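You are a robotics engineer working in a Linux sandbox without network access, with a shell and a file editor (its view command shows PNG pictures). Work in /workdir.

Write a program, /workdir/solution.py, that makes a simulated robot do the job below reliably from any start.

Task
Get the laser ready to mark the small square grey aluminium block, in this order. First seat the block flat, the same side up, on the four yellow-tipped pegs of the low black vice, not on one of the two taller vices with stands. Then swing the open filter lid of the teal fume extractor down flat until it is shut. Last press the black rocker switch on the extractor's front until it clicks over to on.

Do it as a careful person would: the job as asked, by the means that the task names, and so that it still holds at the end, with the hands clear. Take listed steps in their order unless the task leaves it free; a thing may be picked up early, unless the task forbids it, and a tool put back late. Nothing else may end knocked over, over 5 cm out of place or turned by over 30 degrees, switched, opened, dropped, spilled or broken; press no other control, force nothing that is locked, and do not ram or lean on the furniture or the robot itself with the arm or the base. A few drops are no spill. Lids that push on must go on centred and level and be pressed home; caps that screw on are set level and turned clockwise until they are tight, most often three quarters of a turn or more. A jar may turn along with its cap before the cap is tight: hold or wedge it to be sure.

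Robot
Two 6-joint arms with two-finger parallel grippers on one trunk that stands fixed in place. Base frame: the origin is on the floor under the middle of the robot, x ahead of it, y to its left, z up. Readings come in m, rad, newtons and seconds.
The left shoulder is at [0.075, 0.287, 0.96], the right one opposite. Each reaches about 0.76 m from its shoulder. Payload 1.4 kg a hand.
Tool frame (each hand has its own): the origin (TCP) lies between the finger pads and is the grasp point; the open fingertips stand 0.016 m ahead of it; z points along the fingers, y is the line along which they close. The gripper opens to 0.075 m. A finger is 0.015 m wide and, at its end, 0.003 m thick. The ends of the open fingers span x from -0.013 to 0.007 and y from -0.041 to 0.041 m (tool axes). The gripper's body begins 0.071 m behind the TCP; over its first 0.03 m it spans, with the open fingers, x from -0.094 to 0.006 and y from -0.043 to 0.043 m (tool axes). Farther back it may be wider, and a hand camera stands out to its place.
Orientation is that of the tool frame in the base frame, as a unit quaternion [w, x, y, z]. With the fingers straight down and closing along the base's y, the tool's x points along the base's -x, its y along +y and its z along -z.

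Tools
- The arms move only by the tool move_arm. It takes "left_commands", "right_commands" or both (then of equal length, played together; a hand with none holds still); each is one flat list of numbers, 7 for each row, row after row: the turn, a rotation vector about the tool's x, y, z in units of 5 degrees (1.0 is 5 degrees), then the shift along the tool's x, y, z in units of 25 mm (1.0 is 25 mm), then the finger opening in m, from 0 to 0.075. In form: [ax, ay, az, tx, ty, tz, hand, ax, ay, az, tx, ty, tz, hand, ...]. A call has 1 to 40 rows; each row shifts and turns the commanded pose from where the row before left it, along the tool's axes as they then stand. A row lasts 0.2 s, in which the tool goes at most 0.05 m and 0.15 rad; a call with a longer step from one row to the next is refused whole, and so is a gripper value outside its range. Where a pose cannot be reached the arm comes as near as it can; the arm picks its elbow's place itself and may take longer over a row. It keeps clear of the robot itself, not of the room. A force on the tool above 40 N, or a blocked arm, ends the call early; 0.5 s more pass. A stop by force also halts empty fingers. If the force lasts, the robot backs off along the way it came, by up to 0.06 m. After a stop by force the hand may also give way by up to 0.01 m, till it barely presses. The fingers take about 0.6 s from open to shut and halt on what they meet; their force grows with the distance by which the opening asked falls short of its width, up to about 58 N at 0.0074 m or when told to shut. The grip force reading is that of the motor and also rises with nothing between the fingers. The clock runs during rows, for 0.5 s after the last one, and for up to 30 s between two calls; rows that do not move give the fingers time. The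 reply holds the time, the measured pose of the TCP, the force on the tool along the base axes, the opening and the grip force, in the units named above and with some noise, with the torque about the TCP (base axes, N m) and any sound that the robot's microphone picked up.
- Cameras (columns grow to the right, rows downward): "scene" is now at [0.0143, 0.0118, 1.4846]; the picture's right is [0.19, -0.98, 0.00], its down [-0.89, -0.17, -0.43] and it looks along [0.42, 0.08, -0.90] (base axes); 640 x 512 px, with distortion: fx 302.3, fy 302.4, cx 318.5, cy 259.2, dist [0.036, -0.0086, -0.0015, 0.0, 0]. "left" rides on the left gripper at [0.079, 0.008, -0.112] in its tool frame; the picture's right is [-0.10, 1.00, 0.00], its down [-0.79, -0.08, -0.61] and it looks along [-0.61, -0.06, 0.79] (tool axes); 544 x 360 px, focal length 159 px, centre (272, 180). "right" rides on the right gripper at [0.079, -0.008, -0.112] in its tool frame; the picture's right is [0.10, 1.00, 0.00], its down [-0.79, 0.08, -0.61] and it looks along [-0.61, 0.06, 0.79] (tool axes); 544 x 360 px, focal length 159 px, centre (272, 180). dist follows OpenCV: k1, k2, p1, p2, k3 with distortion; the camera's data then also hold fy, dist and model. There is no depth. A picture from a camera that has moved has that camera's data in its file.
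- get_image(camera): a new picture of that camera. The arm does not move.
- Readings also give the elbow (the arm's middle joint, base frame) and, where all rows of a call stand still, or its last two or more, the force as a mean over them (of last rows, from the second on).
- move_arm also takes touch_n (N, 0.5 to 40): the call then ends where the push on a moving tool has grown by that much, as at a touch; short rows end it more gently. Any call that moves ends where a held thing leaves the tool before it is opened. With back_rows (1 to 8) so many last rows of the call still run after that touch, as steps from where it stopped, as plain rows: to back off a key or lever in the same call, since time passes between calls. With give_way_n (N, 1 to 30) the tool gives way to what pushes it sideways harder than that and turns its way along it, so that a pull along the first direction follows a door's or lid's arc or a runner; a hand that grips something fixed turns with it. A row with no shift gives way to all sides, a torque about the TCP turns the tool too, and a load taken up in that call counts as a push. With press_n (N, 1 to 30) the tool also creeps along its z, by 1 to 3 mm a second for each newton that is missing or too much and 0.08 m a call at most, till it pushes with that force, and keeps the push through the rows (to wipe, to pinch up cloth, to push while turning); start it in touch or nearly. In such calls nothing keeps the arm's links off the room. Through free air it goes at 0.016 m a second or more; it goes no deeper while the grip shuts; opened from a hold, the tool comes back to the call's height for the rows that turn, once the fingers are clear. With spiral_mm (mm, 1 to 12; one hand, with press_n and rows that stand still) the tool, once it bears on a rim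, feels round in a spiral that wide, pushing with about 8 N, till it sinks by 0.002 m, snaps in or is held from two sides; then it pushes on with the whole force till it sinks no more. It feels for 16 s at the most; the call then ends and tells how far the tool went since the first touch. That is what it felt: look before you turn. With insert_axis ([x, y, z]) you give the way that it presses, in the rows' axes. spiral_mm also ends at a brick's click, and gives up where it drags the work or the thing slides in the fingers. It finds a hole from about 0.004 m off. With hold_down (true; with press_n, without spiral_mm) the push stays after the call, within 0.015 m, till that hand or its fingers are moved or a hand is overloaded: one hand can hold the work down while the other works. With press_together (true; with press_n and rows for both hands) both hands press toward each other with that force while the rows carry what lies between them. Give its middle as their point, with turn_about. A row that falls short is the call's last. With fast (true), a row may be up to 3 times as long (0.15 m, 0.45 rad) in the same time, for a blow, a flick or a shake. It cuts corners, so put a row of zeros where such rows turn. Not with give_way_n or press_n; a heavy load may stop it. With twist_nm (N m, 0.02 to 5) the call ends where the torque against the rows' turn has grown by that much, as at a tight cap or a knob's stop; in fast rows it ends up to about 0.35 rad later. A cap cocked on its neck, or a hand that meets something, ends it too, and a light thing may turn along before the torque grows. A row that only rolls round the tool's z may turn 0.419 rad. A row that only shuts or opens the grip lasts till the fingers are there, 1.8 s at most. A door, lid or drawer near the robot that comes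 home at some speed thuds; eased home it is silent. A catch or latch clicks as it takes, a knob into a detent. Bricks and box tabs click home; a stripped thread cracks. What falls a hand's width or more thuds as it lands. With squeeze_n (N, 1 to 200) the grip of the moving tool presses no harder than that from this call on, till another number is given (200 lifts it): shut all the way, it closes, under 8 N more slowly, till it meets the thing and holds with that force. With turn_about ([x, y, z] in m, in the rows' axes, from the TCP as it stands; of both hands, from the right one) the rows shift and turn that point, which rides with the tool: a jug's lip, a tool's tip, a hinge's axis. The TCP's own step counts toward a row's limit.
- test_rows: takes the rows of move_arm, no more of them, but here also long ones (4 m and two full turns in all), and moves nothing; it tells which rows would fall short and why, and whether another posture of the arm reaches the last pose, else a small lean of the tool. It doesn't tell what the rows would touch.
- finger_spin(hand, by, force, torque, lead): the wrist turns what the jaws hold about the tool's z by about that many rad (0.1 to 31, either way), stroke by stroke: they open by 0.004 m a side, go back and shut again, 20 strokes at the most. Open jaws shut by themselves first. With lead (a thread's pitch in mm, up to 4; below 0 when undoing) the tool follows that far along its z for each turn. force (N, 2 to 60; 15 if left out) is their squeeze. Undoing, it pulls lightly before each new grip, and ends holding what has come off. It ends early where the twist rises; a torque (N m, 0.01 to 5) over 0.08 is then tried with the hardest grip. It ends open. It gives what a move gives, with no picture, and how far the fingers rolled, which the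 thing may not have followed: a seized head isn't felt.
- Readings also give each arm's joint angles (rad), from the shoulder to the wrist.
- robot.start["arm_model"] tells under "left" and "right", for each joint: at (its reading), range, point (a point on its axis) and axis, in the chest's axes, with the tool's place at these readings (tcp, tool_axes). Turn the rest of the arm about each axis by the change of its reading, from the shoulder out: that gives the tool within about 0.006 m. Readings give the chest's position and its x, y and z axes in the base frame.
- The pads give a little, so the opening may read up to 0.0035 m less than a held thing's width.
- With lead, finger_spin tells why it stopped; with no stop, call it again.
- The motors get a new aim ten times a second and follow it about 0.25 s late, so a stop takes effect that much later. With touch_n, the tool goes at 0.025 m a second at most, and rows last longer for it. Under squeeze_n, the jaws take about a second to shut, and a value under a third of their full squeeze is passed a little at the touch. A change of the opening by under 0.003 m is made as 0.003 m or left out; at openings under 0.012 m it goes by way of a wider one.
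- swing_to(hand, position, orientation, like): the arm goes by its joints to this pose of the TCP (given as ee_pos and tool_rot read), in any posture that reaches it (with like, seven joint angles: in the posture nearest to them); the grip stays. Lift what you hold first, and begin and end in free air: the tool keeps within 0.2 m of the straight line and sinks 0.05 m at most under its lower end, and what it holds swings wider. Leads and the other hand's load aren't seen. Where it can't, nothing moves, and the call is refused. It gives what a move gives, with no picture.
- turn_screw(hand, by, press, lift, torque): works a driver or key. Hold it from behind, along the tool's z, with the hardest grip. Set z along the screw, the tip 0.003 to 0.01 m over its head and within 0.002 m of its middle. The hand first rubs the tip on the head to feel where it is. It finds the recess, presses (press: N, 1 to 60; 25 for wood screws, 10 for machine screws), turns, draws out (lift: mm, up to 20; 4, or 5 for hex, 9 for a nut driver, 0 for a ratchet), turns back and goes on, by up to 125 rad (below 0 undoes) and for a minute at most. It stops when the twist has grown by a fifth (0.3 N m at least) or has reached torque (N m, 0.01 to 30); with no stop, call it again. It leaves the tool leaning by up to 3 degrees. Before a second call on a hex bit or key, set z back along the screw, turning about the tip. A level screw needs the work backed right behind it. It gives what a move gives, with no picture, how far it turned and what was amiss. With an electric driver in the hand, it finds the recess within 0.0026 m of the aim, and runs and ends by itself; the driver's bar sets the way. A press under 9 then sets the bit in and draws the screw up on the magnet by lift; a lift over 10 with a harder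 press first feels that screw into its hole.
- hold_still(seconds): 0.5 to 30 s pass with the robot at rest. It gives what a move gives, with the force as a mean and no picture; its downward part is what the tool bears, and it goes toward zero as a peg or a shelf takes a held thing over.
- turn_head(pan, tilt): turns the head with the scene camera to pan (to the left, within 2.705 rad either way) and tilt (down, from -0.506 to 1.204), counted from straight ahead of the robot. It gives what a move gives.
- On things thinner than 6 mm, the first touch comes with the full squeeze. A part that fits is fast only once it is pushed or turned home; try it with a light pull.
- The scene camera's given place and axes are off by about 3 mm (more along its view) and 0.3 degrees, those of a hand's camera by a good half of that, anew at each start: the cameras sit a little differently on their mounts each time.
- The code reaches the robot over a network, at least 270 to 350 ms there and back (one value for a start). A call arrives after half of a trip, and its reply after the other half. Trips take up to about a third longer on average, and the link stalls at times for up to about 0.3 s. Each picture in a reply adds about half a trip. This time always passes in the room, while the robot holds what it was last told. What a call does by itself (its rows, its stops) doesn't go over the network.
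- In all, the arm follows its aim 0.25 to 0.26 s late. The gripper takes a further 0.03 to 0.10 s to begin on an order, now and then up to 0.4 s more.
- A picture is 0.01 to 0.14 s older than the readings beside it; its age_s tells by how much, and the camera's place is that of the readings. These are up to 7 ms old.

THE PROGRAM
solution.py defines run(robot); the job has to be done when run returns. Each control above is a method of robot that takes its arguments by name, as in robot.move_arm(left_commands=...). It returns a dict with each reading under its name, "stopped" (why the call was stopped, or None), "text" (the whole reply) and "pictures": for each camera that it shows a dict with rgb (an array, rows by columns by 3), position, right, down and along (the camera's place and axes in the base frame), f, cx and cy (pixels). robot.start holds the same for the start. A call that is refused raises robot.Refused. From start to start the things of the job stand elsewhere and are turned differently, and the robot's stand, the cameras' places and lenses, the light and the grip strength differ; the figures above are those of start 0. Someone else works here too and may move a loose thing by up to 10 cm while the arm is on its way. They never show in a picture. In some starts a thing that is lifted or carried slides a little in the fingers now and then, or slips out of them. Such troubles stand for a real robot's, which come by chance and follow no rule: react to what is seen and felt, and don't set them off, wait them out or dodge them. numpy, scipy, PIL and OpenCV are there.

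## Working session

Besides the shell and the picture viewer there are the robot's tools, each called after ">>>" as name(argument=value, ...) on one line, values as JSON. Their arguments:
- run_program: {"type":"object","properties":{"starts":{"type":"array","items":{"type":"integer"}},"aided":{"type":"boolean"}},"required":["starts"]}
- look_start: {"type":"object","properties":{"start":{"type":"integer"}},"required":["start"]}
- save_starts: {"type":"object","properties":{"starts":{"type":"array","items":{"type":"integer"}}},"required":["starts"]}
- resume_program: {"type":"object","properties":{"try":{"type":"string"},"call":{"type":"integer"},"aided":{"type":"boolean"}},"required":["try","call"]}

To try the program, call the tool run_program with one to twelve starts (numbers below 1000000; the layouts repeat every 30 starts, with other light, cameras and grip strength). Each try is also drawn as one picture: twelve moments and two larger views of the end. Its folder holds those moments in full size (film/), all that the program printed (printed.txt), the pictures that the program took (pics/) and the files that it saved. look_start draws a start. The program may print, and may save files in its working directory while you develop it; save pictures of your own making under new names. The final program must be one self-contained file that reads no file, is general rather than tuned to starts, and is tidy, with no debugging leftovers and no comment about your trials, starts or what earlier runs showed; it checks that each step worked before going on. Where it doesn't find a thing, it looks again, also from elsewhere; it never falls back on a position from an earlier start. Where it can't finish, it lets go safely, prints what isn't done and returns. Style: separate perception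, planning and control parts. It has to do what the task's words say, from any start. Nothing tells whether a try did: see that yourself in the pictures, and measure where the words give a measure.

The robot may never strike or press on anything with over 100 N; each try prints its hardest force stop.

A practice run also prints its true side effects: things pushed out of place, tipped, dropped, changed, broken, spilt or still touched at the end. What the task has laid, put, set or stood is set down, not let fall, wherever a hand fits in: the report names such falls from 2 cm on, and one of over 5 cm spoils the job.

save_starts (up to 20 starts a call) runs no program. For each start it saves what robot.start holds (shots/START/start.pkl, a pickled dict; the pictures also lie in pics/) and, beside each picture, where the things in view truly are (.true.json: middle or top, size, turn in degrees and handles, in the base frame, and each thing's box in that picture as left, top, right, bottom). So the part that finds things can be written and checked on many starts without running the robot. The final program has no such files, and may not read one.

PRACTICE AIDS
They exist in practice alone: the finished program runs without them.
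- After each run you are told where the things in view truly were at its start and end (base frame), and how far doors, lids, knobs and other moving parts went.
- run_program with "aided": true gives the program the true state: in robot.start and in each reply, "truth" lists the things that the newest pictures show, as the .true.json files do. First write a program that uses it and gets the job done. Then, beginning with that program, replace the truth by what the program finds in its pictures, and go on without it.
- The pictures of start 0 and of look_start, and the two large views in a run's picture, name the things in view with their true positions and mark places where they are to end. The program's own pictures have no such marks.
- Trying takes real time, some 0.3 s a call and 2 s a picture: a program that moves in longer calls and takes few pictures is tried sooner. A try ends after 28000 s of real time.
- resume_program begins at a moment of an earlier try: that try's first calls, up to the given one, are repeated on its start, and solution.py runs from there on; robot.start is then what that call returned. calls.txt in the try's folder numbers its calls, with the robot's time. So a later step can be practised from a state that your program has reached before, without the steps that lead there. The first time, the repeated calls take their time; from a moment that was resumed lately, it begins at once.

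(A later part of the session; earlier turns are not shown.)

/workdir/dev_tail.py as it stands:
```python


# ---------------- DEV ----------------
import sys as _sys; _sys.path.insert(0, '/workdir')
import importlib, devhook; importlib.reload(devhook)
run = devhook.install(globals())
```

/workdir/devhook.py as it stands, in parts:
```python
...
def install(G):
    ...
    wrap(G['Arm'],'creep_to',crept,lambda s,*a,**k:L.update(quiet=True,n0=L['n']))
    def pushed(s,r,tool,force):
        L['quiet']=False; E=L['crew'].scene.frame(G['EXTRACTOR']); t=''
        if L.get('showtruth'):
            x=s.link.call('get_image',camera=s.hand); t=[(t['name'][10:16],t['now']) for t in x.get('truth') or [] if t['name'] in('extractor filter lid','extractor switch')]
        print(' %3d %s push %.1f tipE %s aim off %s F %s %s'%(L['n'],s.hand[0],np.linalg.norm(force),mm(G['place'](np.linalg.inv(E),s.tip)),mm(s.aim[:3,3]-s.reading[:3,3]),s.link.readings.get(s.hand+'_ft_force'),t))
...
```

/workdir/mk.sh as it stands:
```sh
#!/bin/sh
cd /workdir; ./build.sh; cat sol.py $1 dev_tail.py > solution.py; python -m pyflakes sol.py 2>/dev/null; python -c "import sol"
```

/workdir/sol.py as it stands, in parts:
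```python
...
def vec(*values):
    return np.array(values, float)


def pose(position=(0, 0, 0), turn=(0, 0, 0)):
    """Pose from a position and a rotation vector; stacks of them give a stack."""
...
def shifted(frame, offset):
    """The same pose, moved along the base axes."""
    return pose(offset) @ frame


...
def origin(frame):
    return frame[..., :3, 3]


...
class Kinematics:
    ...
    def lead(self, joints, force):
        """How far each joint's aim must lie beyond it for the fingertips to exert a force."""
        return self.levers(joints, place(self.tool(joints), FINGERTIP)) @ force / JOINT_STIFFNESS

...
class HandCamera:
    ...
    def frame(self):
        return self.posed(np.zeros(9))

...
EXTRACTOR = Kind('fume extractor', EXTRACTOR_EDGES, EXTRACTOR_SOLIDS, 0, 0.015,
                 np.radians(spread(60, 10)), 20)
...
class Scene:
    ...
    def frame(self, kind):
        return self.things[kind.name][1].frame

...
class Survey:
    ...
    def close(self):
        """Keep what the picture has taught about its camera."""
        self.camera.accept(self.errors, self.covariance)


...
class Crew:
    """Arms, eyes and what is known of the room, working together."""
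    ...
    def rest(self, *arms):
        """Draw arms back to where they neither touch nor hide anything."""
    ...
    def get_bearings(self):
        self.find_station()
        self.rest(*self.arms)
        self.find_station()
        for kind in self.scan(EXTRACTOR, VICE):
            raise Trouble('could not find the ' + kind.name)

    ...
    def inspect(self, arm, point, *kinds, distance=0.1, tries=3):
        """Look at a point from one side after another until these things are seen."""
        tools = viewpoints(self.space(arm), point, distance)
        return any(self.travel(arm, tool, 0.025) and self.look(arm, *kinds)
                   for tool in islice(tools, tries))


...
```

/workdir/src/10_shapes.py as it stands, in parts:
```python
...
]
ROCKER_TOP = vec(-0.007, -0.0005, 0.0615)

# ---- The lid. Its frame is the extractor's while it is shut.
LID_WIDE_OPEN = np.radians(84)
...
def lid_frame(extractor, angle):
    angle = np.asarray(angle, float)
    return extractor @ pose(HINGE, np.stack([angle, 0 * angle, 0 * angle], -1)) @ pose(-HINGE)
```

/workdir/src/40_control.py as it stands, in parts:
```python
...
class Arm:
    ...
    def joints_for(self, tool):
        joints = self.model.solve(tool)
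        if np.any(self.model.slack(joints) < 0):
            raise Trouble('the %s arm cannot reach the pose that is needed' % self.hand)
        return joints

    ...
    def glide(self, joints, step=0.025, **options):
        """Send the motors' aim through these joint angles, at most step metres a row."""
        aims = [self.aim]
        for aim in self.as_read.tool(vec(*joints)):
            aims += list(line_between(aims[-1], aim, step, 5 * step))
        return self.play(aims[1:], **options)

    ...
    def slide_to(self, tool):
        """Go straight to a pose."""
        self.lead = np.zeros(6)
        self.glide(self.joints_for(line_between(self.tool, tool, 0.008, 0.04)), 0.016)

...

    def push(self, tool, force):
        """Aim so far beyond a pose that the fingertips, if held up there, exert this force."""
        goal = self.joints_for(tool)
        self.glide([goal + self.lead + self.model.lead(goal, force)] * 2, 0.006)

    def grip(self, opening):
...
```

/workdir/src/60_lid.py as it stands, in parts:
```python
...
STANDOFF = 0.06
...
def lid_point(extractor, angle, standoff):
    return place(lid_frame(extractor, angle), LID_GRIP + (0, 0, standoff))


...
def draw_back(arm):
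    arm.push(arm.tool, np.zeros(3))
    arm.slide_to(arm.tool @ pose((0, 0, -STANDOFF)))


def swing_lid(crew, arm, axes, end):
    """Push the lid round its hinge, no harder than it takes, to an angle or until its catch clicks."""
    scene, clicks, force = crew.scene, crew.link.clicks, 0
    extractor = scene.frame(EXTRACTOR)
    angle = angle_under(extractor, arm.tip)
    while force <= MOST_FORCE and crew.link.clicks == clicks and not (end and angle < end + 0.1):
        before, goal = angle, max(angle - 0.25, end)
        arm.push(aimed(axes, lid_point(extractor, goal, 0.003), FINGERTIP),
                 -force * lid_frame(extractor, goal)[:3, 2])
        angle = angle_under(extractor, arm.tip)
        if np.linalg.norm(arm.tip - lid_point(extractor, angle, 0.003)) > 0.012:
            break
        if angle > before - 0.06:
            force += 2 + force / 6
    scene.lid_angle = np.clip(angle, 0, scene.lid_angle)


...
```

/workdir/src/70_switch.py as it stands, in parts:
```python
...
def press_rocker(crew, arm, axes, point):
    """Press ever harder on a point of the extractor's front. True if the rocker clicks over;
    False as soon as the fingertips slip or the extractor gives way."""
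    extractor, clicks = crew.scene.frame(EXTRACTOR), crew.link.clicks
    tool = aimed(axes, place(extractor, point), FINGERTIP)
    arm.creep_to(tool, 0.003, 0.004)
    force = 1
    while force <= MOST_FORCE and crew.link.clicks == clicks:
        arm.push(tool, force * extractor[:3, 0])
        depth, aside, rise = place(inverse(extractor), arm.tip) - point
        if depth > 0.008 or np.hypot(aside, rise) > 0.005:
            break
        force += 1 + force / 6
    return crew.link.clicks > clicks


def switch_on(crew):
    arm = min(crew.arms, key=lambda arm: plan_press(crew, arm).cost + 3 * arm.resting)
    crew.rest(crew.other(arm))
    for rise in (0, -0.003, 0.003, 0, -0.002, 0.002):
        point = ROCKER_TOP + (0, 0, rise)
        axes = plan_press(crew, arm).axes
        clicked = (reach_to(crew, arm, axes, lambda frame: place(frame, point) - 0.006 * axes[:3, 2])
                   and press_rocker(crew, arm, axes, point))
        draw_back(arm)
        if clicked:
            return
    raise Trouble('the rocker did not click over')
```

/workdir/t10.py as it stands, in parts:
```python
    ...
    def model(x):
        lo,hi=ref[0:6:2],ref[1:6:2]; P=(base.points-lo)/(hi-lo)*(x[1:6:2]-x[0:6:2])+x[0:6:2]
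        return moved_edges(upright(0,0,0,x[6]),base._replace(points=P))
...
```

```bash
cd /workdir; sed -n '17,400p' runs/013_start0/printed.txt | grep -v 'PIC\|ok  fume\|route\|push cost' | cut -c1-130 | head -150
```

```text
-> inspect cpu 6.7
   9 r rows 11 tool [ 448.  -167.1 1009.2] lag [0.6 0.2 5.2] [-0.5 -0.2  0.1] F [-1.1, -0.6, 1.8] w 74.9/0N
<- inspect True
       lid seen 80.0 [80.0]
  12 r rows 19 tool [ 469.2 -280.4  894. ] lag [ 1.3  0.3 -3.6] [-0.3  0.7  0.7] F [1.5, 1.6, -1.8] w 0.0/41N
  19 r crept 6 calls to [ 496.1 -274.5  889.8] miss [-0.  -0.6  1. ] [-0.1  0.1  0.1] F [-4.0, -1.5, 1.6]
  27 r crept 7 calls to [ 525.1 -268.   882. ] miss [0.1 1.1 0.2] [-0.1 -0.2  0.1] F [-2.2, 0.1, 3.4]
-> swing_lid cpu 9.0
  28 r push 0.0 tipE [ 12.6 -80.2 128. ] aim off [ 1.3  2.3 -1. ] F [-2.5, -1.4, 0.9] 
  29 r push 0.0 tipE [ 11.9 -69.1 125.8] aim off [ 2.3  2.3 -0.9] F [-2.2, -0.5, 2.2] 
  30 r push 0.0 tipE [ 11.7 -58.3 121.6] aim off [ 2.2  2.5 -1. ] F [-2.2, -0.6, 2.4] 
  31 r push 0.0 tipE [ 11.9 -48.3 114.4] aim off [ 1.6  2.3 -0.5] F [-2.1, -2.0, 1.5] 
  32 r push 0.0 tipE [ 11.9 -38.1 106.9] aim off [ 1.6  1.6 -1.7] F [-2.5, -1.1, 2.4] 
  33 r push 0.0 tipE [ 11.8 -32.5  96.9] aim off [ 1.5  2.2 -2.6] F [-1.8, -1.8, 3.1] 
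  34 r push 0.0 tipE [ 12.7 -32.8  97.6] aim off [ 1.1  1.  -2.4] F [-1.9, -0.8, 1.7] 
  35 r rows 8 tool [ 475.3 -223.3  861.1] lag [-0.4 -0.4 -5. ] [-0.2  0.7  0.1] F [2.3, 1.8, -3.5] w 0.0/41N
       lid seen 7.0 [4.3]
  37 r rows 29 tool [ 514.5 -187.8  922.4] lag [-0.5  0.5  3.9] [-0.2 -0.6 -0.2] F [-5.5, -1.4, -1.3] w 0.0/41N
  45 r crept 7 calls to [ 526.6 -191.4  891.8] miss [0.6 0.4 1.4] [-0.3 -0.   0.2] F [-1.5, -0.1, 0.8]
  53 r crept 7 calls to [ 538.3 -195.3  864.6] miss [-1.7  0.4 -0.7] [ 0.1  0.2 -0. ] F [-3.3, -0.2, -0.1]
-> swing_lid cpu 10.8
  54 r push 0.0 tipE [ 14.3 -27.3  92.5] aim off [ -1.5  -0.1 -10.5] F [-1.1, 0.3, 3.3] 
  55 r push 0.0 tipE [ 14.3 -27.3  92.5] aim off [ -1.5  -0.1 -10.5] F [-0.2, -0.1, 2.3] 
  56 r push 2.0 tipE [ 13.8 -27.3  91.5] aim off [ -7.1  -1.4 -17.7] F [-4.9, -1.7, 3.9] 
  57 r push 4.3 tipE [ 14.1 -26.6  91.7] aim off [-14.2  -3.1 -26.3] F [0.7, 0.1, 6.8] 
  58 r push 7.1 tipE [ 13.8 -26.4  90. ] aim off [-22.3  -4.8 -35.5] F [-4.7, -1.9, 7.9] 
   !! 59 move_arm None ['heard: click']
  59 r push 10.2 tipE [ 12.8 -26.   86.2] aim off [-32.3  -7.2 -44.5] F [-4.3, -1.4, 11.6] 
  60 r push 0.0 tipE [ 14.8 -26.1  89.2] aim off [-1.2 -0.6 -7.8] F [-0.3, -0.2, 1.6] 
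  61 r rows 8 tool [ 516.2 -184.4  898.4] lag [-0.6 -1.  -8.5] [ 0.5  0.9 -0.4] F [-0.5, -1.1, -2.1] w 0.0/41N
       lid seen 5.0 [-0.0]
-> switch_on cpu 11.0
  64 r rows 66 tool [ 455.1 -154.   843.4] lag [ 1.4 -0.2  3. ] [-0.2  0.1 -0.3] F [0.2, 1.4, 1.8] w 0.0/41N
  72 r crept 7 calls to [ 480.9 -157.3  829.5] miss [-0.9 -0.6 -0.6] [-0.   0.2  0.2] F [-1.7, 0.5, 3.4]
  80 r crept 7 calls to [ 508.2 -161.2  818.9] miss [-0.3 -0.8  1. ] [-0.1 -0.   0. ] F [-2.0, 0.0, 2.6]
-> press_rocker cpu 13.6
  83 r crept 3 calls to [ 513.8 -162.   816.8] miss [-1.5  0.2 -1.9] [ 0.4  0.  -0.3] F [-2.7, 0.0, 3.6]
  84 r push 1.0 tipE [-8.4  0.  59.1] aim off [ 4.  -1.5  1.7] F [-2.7, -0.7, -0.2] 
  85 r push 2.2 tipE [-7.4 -0.5 59.2] aim off [ 6.3 -2.6  6.1] F [-3.4, 0.2, 2.2] 
  86 r push 3.5 tipE [-7.4 -1.6 58.2] aim off [ 9.  -2.8 11. ] F [-4.8, 0.4, 0.6] 
  87 r push 5.1 tipE [-7.  -2.4 57.1] aim off [11.7 -3.3 17.9] F [-4.8, -0.5, 1.1] 
  88 r push 7.0 tipE [-6.3 -4.8 55. ] aim off [15.  -4.2 25.6] F [-7.5, -1.0, 2.1] 
<- press_rocker False
  89 r push 0.0 tipE [-7.  -4.1 52.3] aim off [ 1.2 -0.8 -0.7] F [-2.6, -1.2, 0.9] 
  90 r rows 8 tool [ 458.  -158.1  824.9] lag [-0.3 -0.8 -5.3] [ 0.8  0.  -0.9] F [2.6, -0.4, -3.9] w 0.0/41N
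  91 r rows 2 tool [ 453.  -156.5  834.7] lag [ 0.6 -0.9 -2.7] [ 0.6 -0.4 -0.4] F [2.3, 0.1, -3.3] w 0.0/40N
  98 r crept 6 calls to [ 480.5 -157.8  826.7] miss [-0.2  0.1  0.8] [-0.  -0.1 -0.1] F [-1.6, 0.4, 2.7]
 106 r crept 7 calls to [ 508.2 -161.6  816.1] miss [-0.2  0.   0.7] [ 0.   0.2 -0.2] F [-2.8, -0.8, 3.6]
-> press_rocker cpu 14.4
 109 r crept 3 calls to [ 513.7 -162.3  814. ] miss [-0.5  0.6 -1.3] [ 0.2  0.2 -0.2] F [-2.5, -0.1, 1.7]
 110 r push 1.0 tipE [-7.8 -0.4 55.8] aim off [ 3.  -1.8  1.5] F [-2.3, -0.6, 5.0] 
 111 r push 2.2 tipE [-6.4 -1.3 54.9] aim off [ 5.  -2.4  6.7] F [-2.0, -0.1, 1.0] 
 112 r push 3.5 tipE [-6.4 -1.3 54.9] aim off [ 7.9 -3.7 11.1] F [-3.8, -0.9, 2.2] 
 113 r push 5.1 tipE [-6.  -2.6 54. ] aim off [11.1 -4.7 17.2] F [-5.0, 0.4, 1.2] 
 114 r push 7.0 tipE [-5.8 -4.1 53. ] aim off [14.6 -5.4 23.9] F [-6.9, 0.5, 0.5] 
<- press_rocker False
 115 r push 0.0 tipE [-6.3 -4.  49.6] aim off [ 0.7 -0.6 -1.2] F [-0.9, 1.3, 2.1] 
 116 r rows 8 tool [ 458.4 -160.3  821.9] lag [-0.6 -0.7 -6.8] [ 0.9  0.1 -1. ] F [0.8, -0.1, -3.8] w 0.0/40N
 117 r rows 3 tool [ 451.9 -156.6  837.7] lag [-0.4 -1.8 -5.8] [ 0.9 -0.  -0.6] F [1.7, -0.4, -3.5] w 0.0/40N
 124 r crept 6 calls to [ 480.2 -157.9  832.8] miss [-0.9 -0.8  0.3] [ 0.  -0.1 -0.1] F [-1.8, 0.3, 2.5]
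 132 r crept 7 calls to [ 507.8 -161.9  822.2] miss [ 0.  -0.3  0.1] [ 0.2  0.1 -0.2] F [-0.8, 1.3, 4.9]
-> press_rocker cpu 15.2
 134 r crept 2 calls to [ 513.3 -162.6  820. ] miss [-1.6  0.7  0.8] [ 0.1  0.5 -0.2] F [-4.8, 1.0, 4.6]
 135 r push 1.0 tipE [-8.3  1.5 62.6] aim off [ 4.1 -3.4  1.3] F [-3.8, -1.3, 2.6] 
 136 r push 2.2 tipE [-7.6 -0.7 60.5] aim off [ 6.4 -2.6  7.1] F [-3.7, -0.3, 1.1] 
 137 r push 3.5 tipE [-7.8 -0.8 60. ] aim off [ 9.2 -3.8 11.9] F [-4.4, 0.0, 0.8] 
 138 r push 5.1 tipE [-7.3 -2.  58.1] aim off [11.9 -4.7 19.2] F [-6.5, -1.0, 1.8] 
<- press_rocker False
 139 r push 0.0 tipE [-7.6 -2.8 54.6] aim off [ 0.8  0.1 -0.5] F [-1.8, -1.3, 2.1] 
 140 r rows 8 tool [ 457.2 -157.5  826. ] lag [ 0.1 -0.1 -6.7] [ 0.8  0.1 -1. ] F [1.7, -0.6, -3.0] w 0.0/41N
 141 r rows 2 tool [ 452.3 -156.2  834.5] lag [ 0.5 -0.9 -5.8] [ 0.8  0.  -0.7] F [0.5, 0.1, -2.8] w 0.0/41N
 148 r crept 6 calls to [ 479.5 -157.8  829.9] miss [-0.   1.   1.6] [-0.1  0.4 -0.1] F [-1.8, -0.5, 1.8]
 156 r crept 7 calls to [ 507.5 -161.6  819.3] miss [-0.1  0.2  0.6] [-0.1  0.1  0.1] F [-1.0, -0.7, 2.4]
-> press_rocker cpu 15.9
 159 r crept 3 calls to [ 513.1 -162.2  817.1] miss [-1.3  0.1 -1. ] [ 0.4 -0.1 -0.2] F [-2.8, -1.1, 1.7]
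 160 r push 1.0 tipE [-8.1 -0.3 60. ] aim off [ 3.7 -0.6  1.1] F [-3.2, -1.3, 2.0] 
 161 r push 2.2 tipE [-7.4 -0.6 58.1] aim off [ 5.8 -1.5  7. ] F [-3.2, -0.2, 1.7] 
 162 r push 3.5 tipE [-6.8 -1.7 57.4] aim off [ 8.4 -2.6 12.1] F [-5.3, -0.2, 1.5] 
 163 r push 5.1 tipE [-6.6 -2.7 56.3] aim off [11.3 -3.1 18.3] F [-6.5, -0.7, 2.4] 
<- press_rocker False
 164 r push 0.0 tipE [-7.  -2.  54.5] aim off [ 0.8  0.1 -1.2] F [-1.5, -1.0, 1.8] 
 165 r rows 8 tool [ 456.9 -157.6  825.2] lag [-0.6 -0.9 -7.7] [ 0.9  0.1 -1. ] F [2.0, -0.3, -3.6] w 0.0/41N
 166 r rows 2 tool [ 451.7 -156.1  836.1] lag [-0.1 -1.3 -2.8] [ 0.2  0.1 -0.5] F [1.2, 0.1, 0.6] w 0.0/40N
 173 r crept 6 calls to [ 479.3 -157.8  827.9] miss [-0.6  0.6  0.1] [-0.   0.1 -0.2] F [-2.2, 0.5, 1.0]
 181 r crept 7 calls to [ 506.8 -161.7  817.3] miss [ 0.5  0.2 -0.1] [-0.1  0.   0.1] F [-0.4, 1.5, 4.1]
-> press_rocker cpu 16.7
 183 r crept 2 calls to [ 512.3 -162.4  815.1] miss [0.2 0.6 0.8] [-0.1  0.1  0.2] F [-3.6, -0.3, 3.4]
 184 r push 1.0 tipE [-6.6 -0.8 59.2] aim off [ 1.4 -0.2 -0.9] F [-2.5, -0.5, 0.5] 
 185 r push 2.2 tipE [-6.3 -1.7 59.2] aim off [ 3.9 -1.1  3.3] F [-2.8, 0.0, 1.5] 
 186 r push 3.5 tipE [-6.3 -2.4 58.2] aim off [ 6.7 -1.8  7.9] F [-4.6, 0.0, 2.1] 
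 187 r push 5.1 tipE [-5.3 -3.4 57.4] aim off [ 9.6 -1.6 14.9] F [-3.9, 0.6, -0.4] 
 188 r push 7.0 tipE [-5.1 -4.8 56.5] aim off [13.2 -3.4 21.5] F [-7.0, 0.7, 1.4] 
<- press_rocker False
 189 r push 0.0 tipE [-6.1 -4.3 54.3] aim off [ 0.2 -0.3 -2.2] F [-1.5, -0.9, 2.9] 
 190 r rows 8 tool [ 457.8 -160.9  826.6] lag [ 0.7 -1.5 -5.7] [ 0.9  0.2 -0.8] F [1.7, -0.1, -3.7] w 0.0/41N
 191 r rows 2 tool [ 451.2 -157.4  838. ] lag [ 0.4 -1.9 -4.6] [ 0.8  0.2 -0.7] F [1.8, -1.1, -3.0] w 0.0/41N
 198 r crept 6 calls to [ 479.2 -157.9  831.9] miss [-0.1  1.   1.2] [-0.1 -0.1 -0.1] F [-1.8, 0.0, 1.4]
 207 r crept 8 calls to [ 506.8 -161.6  821.3] miss [0.8 0.7 0.6] [-0.3  0.   0. ] F [-1.3, -0.4, 2.7]
-> press_rocker cpu 17.4
 209 r crept 2 calls to [ 512.4 -162.3  819.2] miss [-0.5 -0.6 -0.6] [-0.1 -0.2 -0.1] F [-2.7, -0.4, 2.2]
 210 r push 1.0 tipE [-7.  -2.1 62.7] aim off [3.4 0.7 2.3] F [-1.8, -0.6, 0.4] 
 211 r push 2.2 tipE [-7.4 -1.6 61.8] aim off [ 5.8 -0.4  6.1] F [-3.7, 0.3, 2.0] 
 212 r push 3.5 tipE [-7.2 -3.4 60.7] aim off [ 8.4 -0.9 10.9] F [-3.6, -0.6, 0.0] 
 213 r push 5.1 tipE [-6.4 -4.5 59.9] aim off [11.4 -2.  17.2] F [-4.4, -0.4, 2.3] 
<- press_rocker False
 214 r push 0.0 tipE [-6.9 -4.  58.2] aim off [ 0.9  0.6 -0.9] F [-0.5, 0.3, 2.0] 
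 215 r rows 8 tool [ 456.9 -160.8  829.4] lag [-0.3 -1.2 -7.3] [ 0.9 -0.1 -1.1] F [2.1, 0.2, -3.5] w 0.0/41N
Traceback (most recent call last):
  File "/workdir/devhook.py", line 106, in logged
    try: run(robot)
         ~~~^^^^^^^
  File "solution.py", line 1609, in run
    crew=Crew(robot); crew.get_bearings(); shut_lid(crew); switch_on(crew); crew.rest(*crew.arms)
                                                           ~~~~~~~~~^^^^^^
  File "/workdir/devhook.py", line 81, in w
    print('->',name,'cpu %.1f'%time.process_time()); r=f(*a,**k)
                                                       ~^^^^^^^^
  File "solution.py", line 1596, in switch_on
    raise Trouble('the rocker did not click over')
<run_path>.Trouble: the rocker did not click over
END cpu 17.5
```

```bash
cd /workdir; python - <<'E'
def sub(p,a,b,n=1):
    s=open(p).read(); assert s.count(a)>=1,(p,a); open(p,'w').write(s.replace(a,b)) 
sub('src/40_control.py','''    def push(self, tool, force):
        """Aim so far beyond a pose that the fingertips, if held up there, exert this force."""
        goal = self.joints_for(tool)
        self.glide([goal + self.lead + self.model.lead(goal, force)] * 2, 0.006)
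''','''    def push(self, tool, way, force):
        """Aim so far beyond a pose that the fingertips, if held up there, push that way with
        this force. The next aim will make up for any drift across that way."""
        goal = self.joints_for(tool)
        self.glide([goal + self.lead + self.model.lead(goal, way * force)] * 2, 0.006)
        level = shifted(tool, way * (way @ (origin(self.tool) - origin(tool))))
        self.lead = (self.lead + 0.6 * (self.joints_for(level) - self.joints)).clip(-0.05, 0.05)
''')
sub('src/60_lid.py','''    arm.push(arm.tool, np.zeros(3))
    arm.slide_to(arm.tool @ pose((0, 0, -STANDOFF)))''','''    arm.slide_to(arm.tool @ pose((0, 0, -STANDOFF)))''')
sub('src/60_lid.py','''                 -force * lid_frame(extractor, goal)[:3, 2])''','''                 -lid_frame(extractor, goal)[:3, 2], force)''')
sub('src/70_switch.py','''arm.push(tool, force * extractor[:3, 0])''','''arm.push(tool, extractor[:3, :3] @ ROCKER_WAY, force)''')
sub('src/10_shapes.py','''ROCKER_TOP = vec(-0.007, -0.0005, 0.0615)
''','''ROCKER_TOP = vec(-0.007, -0.0005, 0.0615)
ROCKER_WAY = vec(0.978, 0, 0.208)  # square to the rocker's face while it is off
''')
sub('devhook.py','def pushed(s,r,tool,force):','def pushed(s,r,tool,way,force):')
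E
cat > x_sw.py <<'E'

def run(robot):
    DEV['showtruth']=True
    crew=Crew(robot); crew.get_bearings(); crew.inspect(crew.arms[1], lid_point(crew.scene.frame(EXTRACTOR), 0, 0), EXTRACTOR, distance=0.12); switch_on(crew); crew.rest(*crew.arms)
E
sed -i 's/for rise in (0, -0.003, 0.003, 0, -0.002, 0.002):/for rise in (0, 0.003):/' src/70_switch.py
./mk.sh x_sw.py
```

```text
(no output)
```

>>> run_program(starts=[0], aided=true)

```text
start 0: the program ran to its end; ended at 74 s after 45 calls; force stops 0; side effects: none; picture: runs/014_start0/film.png
truly, at the start (base frame, m): aluminium block middle [0.358, 0.334, 0.76], turned 75.0 degrees; flat peg vice pegs top [0.42, 0.224, 0.824], turned -90.0 degrees; extractor filter lid middle [0.57, -0.251, 0.854], turned to 80.0 degrees (shut 0.0, open 88.0); extractor switch middle [0.526, -0.163, 0.804], turned to -12.0 degrees (shut -12.0, open 12.0); lens cap middle [0.472, 0.129, 1.09], turned -90.0 degrees; flat peg vice screw middle [0.42, 0.177, 0.802], turned to 0.0 degrees (shut 0.0, open 360.0); key strap middle [0.494, -0.297, 1.098]; flat peg vice jaw middle [0.42, 0.204, 0.811], slid to -0.0 (shut -0.018, open 0.002); mouse menu button middle [0.433, -0.154, 0.775], slid to -0.0 (shut 0.0, open 0.001); mouse click button middle [0.436, -0.177, 0.775], slid to -0.0 (shut 0.0, open 0.001); flat peg vice middle [0.42, 0.222, 0.811], turned -90.0 degrees; laser key middle [0.472, -0.35, 1.113], turned to -0.0 degrees (shut 0.0, open 90.0); wireless mouse middle [0.453, -0.164, 0.767], turned -83.0 degrees; wooden stick middle [0.439, -0.082, 0.753], turned -90.0 degrees; long hex key middle [0.454, -0.097, 0.752], turned -90.0 degrees; white backing tile middle [0.492, 0.156, 0.78],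 turned -90.0 degrees
truly, at the end (base frame, m): aluminium block middle [0.358, 0.334, 0.76], turned 75.0 degrees; flat peg vice pegs top [0.42, 0.224, 0.824], turned -90.0 degrees; extractor filter lid middle [0.572, -0.251, 0.854], turned to 80.0 degrees (shut 0.0, open 88.0); extractor switch middle [0.528, -0.163, 0.806], turned to 12.0 degrees (shut -12.0, open 12.0); key strap middle [0.494, -0.297, 1.098]; tray side clamp middle [0.491, 0.309, 0.976], slid to 0.0 (shut 0.0, open 0.064); laser key middle [0.472, -0.35, 1.113], turned to -0.0 degrees (shut 0.0, open 90.0); emergency stop middle [0.469, -0.405, 1.116], slid to 0.0 (shut 0.0, open 0.007); mouse click button middle [0.436, -0.177, 0.775], slid to -0.0 (shut 0.0, open 0.001); laptop tray middle [0.532, 0.512, 0.985], turned to -0.0 degrees (shut 0.0, open 40.0); mouse menu button middle [0.433, -0.154, 0.775], slid to -0.0 (shut 0.0, open 0.001); wireless mouse middle [0.453, -0.164, 0.767], turned -83.0 degrees; spare key middle [0.531, -0.312, 1.174], turned -91.0 degrees; lens locker door middle [0.456, 0.517, 0.827], turned to 0.0 degrees (shut 0.0, open 100.0); laser source button middle [0.485, -0.464, 1.117], slid to -0.0 (shut 0.0, open 0.003); lens cap middle [0.472, 0.129, 1.09], turned -90.0 degrees
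truly, parts that move: extractor filter lid turns from 0 (shut) to 88 (open) degrees: 80 at the start, 80 to 80 on the way, 80 at the end; extractor switch turns from -12 (shut) to 12 (open) degrees: -12 at the start, -12 to 12 on the way, 12 at the end; flat peg vice screw turns from 0 (shut) to 360 (open) degrees: 0 at the start, 0 to 0 on the way, 0 at the end; flat peg vice jaw slides from -18 (shut) to 2 (open) mm: -0 at the start, -0 to -0 on the way, -0 at the end; mouse menu button slides from 0 (shut) to 1 (open) mm: -0 at the start, -0 to -0 on the way, -0 at the end; mouse click button slides from 0 (shut) to 1 (open) mm: -0 at the start, -0 to -0 on the way, -0 at the end; laser key turns from 0 (shut) to 90 (open) degrees: -0 at the start, -0 to -0 on the way, -0 at the end; tray side clamp slides from 0 (shut) to 64 (open) mm: 0 at the start, 0 to 0 on the way, 0 at the end
.1 0.2 4.2] [-0.7  0.1  0. ] F [-2.3, -1.5, 0.9] w 74.9/0N
  10 PIC hand oriented True sup [0.77 0.9 ] len [133.  36.] corr [ 3.8 -3.9 -2.7] [ 1.2  1.8 -2.2]
       ok  fume extractor q 0.91 sup 0.91 len 38 at [ 535.3 -165.5  750. ] yaw -4.9 tilt 0.0 | off [1.  0.4] 
<- inspect True
-> switch_on cpu 5.6
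     push cost 10.6 yaw -9 pitch 78 roll 86
     push cost 5.2 yaw -6 pitch 69 roll 92
     push cost 5.2 yaw -6 pitch 69 roll 92
     route 3 room [35.4 12.7]
  11 r rows 23 tool [ 454.2 -158.   842.5] lag [ 2.1 -1.3  2. ] [-0.5 -0.6 -0.2] F [0.5, 1.4, 3.0] w 0.0/41N
  12 PIC hand oriented True sup [0.41 0.89] len [52. 23.] corr [ 3.9 -1.5  0.3] [-0.2  0.2 -0.1]
       ok  fume extractor q 0.96 sup 0.96 len 22 at [ 534.9 -164.6  750. ] yaw -5.4 tilt 0.0 | off [0.6 1.2] 
  19 r crept 7 calls to [ 479.7 -158.7  830. ] miss [-0.  -0.7 -0.7] [ 0.1 -0.2  0.1] F [-2.6, 0.4, -1.2]
  20 PIC hand oriented True sup [0.73 0.92] len [25. 20.] corr [-0.   1.2 -0.4] [ 0.4 -0.  -0.1]
       ok  fume extractor q 0.91 sup 0.92 len 20 at [ 534.9 -165.2  750. ] yaw -5.5 tilt 0.0 | off [0.6 0.6] 
  26 r crept 6 calls to [ 507.6 -162.   819.4] miss [-0.5  0.3 -0.7] [ 0.1  0.1 -0.3] F [-1.9, -0.6, 5.4]
-> press_rocker cpu 7.4
  29 r crept 3 calls to [ 513.2 -162.6  817.2] miss [-0.5 -1.  -1.2] [ 0.   0.1 -0.1] F [-2.6, 0.6, 3.1]
  31 r push 1.0 tipE [-7.2 -1.8 59. ] aim off [ 3.7 -1.1  3.6] F [-2.7, -0.8, 0.5] [('filter', 80.0), ('switch', -11.7)]
  33 r push 2.2 tipE [-6.9 -1.9 58.4] aim off [ 6.5 -1.4 10.8] F [-3.2, -0.2, -1.1] [('filter', 80.0), ('switch', -11.7)]
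  35 r push 3.5 tipE [-7.  -1.3 58.9] aim off [ 9.6 -2.  18.6] F [-3.1, -0.3, 0.5] [('filter', 80.0), ('switch', -11.7)]
  37 r push 5.1 tipE [-6.5 -1.4 60.3] aim off [13.2 -3.4 27. ] F [-4.8, -0.2, -1.4] [('filter', 80.0), ('switch', -11.6)]
  39 r push 7.0 tipE [-6.2 -1.3 61.4] aim off [17.4 -4.9 36.1] F [-4.6, 0.3, -4.5] [('filter', 80.0), ('switch', -11.3)]
  41 r push 9.1 tipE [-5.9 -1.8 61.6] aim off [22.2 -7.  46.3] F [-7.3, -1.1, -4.1] [('filter', 80.0), ('switch', -10.9)]
   !! 42 move_arm None ['heard: click']
  43 r push 11.7 tipE [ 4.9 -0.1 84. ] aim off [17.5 -9.6 36.9] F [-7.4, -1.1, -1.5] [('filter', 80.0), ('switch', 12.0)]
<- press_rocker True
  44 r rows 10 tool [ 467.4 -158.   849.7] lag [ 0.1  0.  -6.7] [ 1.  -0.1 -0.8] F [1.6, 0.8, -3.1] w 0.0/41N
     route 3 room [12.2 51.4]
  45 r rows 25 tool [ 335.  -250.3  995.6] lag [-0.5  1.8 -4.2] [0.4 0.4 0.3] F [1.0, 0.1, -2.3] w 0.0/41N
END cpu 8.0
```

```bash
cd /workdir; python - <<'E'
p='/workdir/devhook.py'; s=open(p).read()
s=s.replace("""        try: run(robot)
        except Exception: traceback.print_exc(file=sys.stdout)
        finally:
            print('END cpu %.1f'%time.process_time())
""","""        out=sys.stdout; sys.stdout=open('dev.txt','w')
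        try: run(robot)
        except Exception: traceback.print_exc(file=sys.stdout)
        finally:
            print('END cpu %.1f'%time.process_time()); sys.stdout.close(); sys.stdout=out
            print(''.join(open('dev.txt').readlines()[-2:])[-200:])
""")
open(p,'w').write(s)
E
sed -i 's/ROCKER_TOP = vec(-0.007, -0.0005, 0.0615)/ROCKER_TOP = vec(-0.007, -0.0005, 0.0625)/' src/10_shapes.py; sed -i 's/force += 1 + force \/ 6/force += 1/' src/70_switch.py; ./mk.sh x_sw.py
```

```text
(no output)
```

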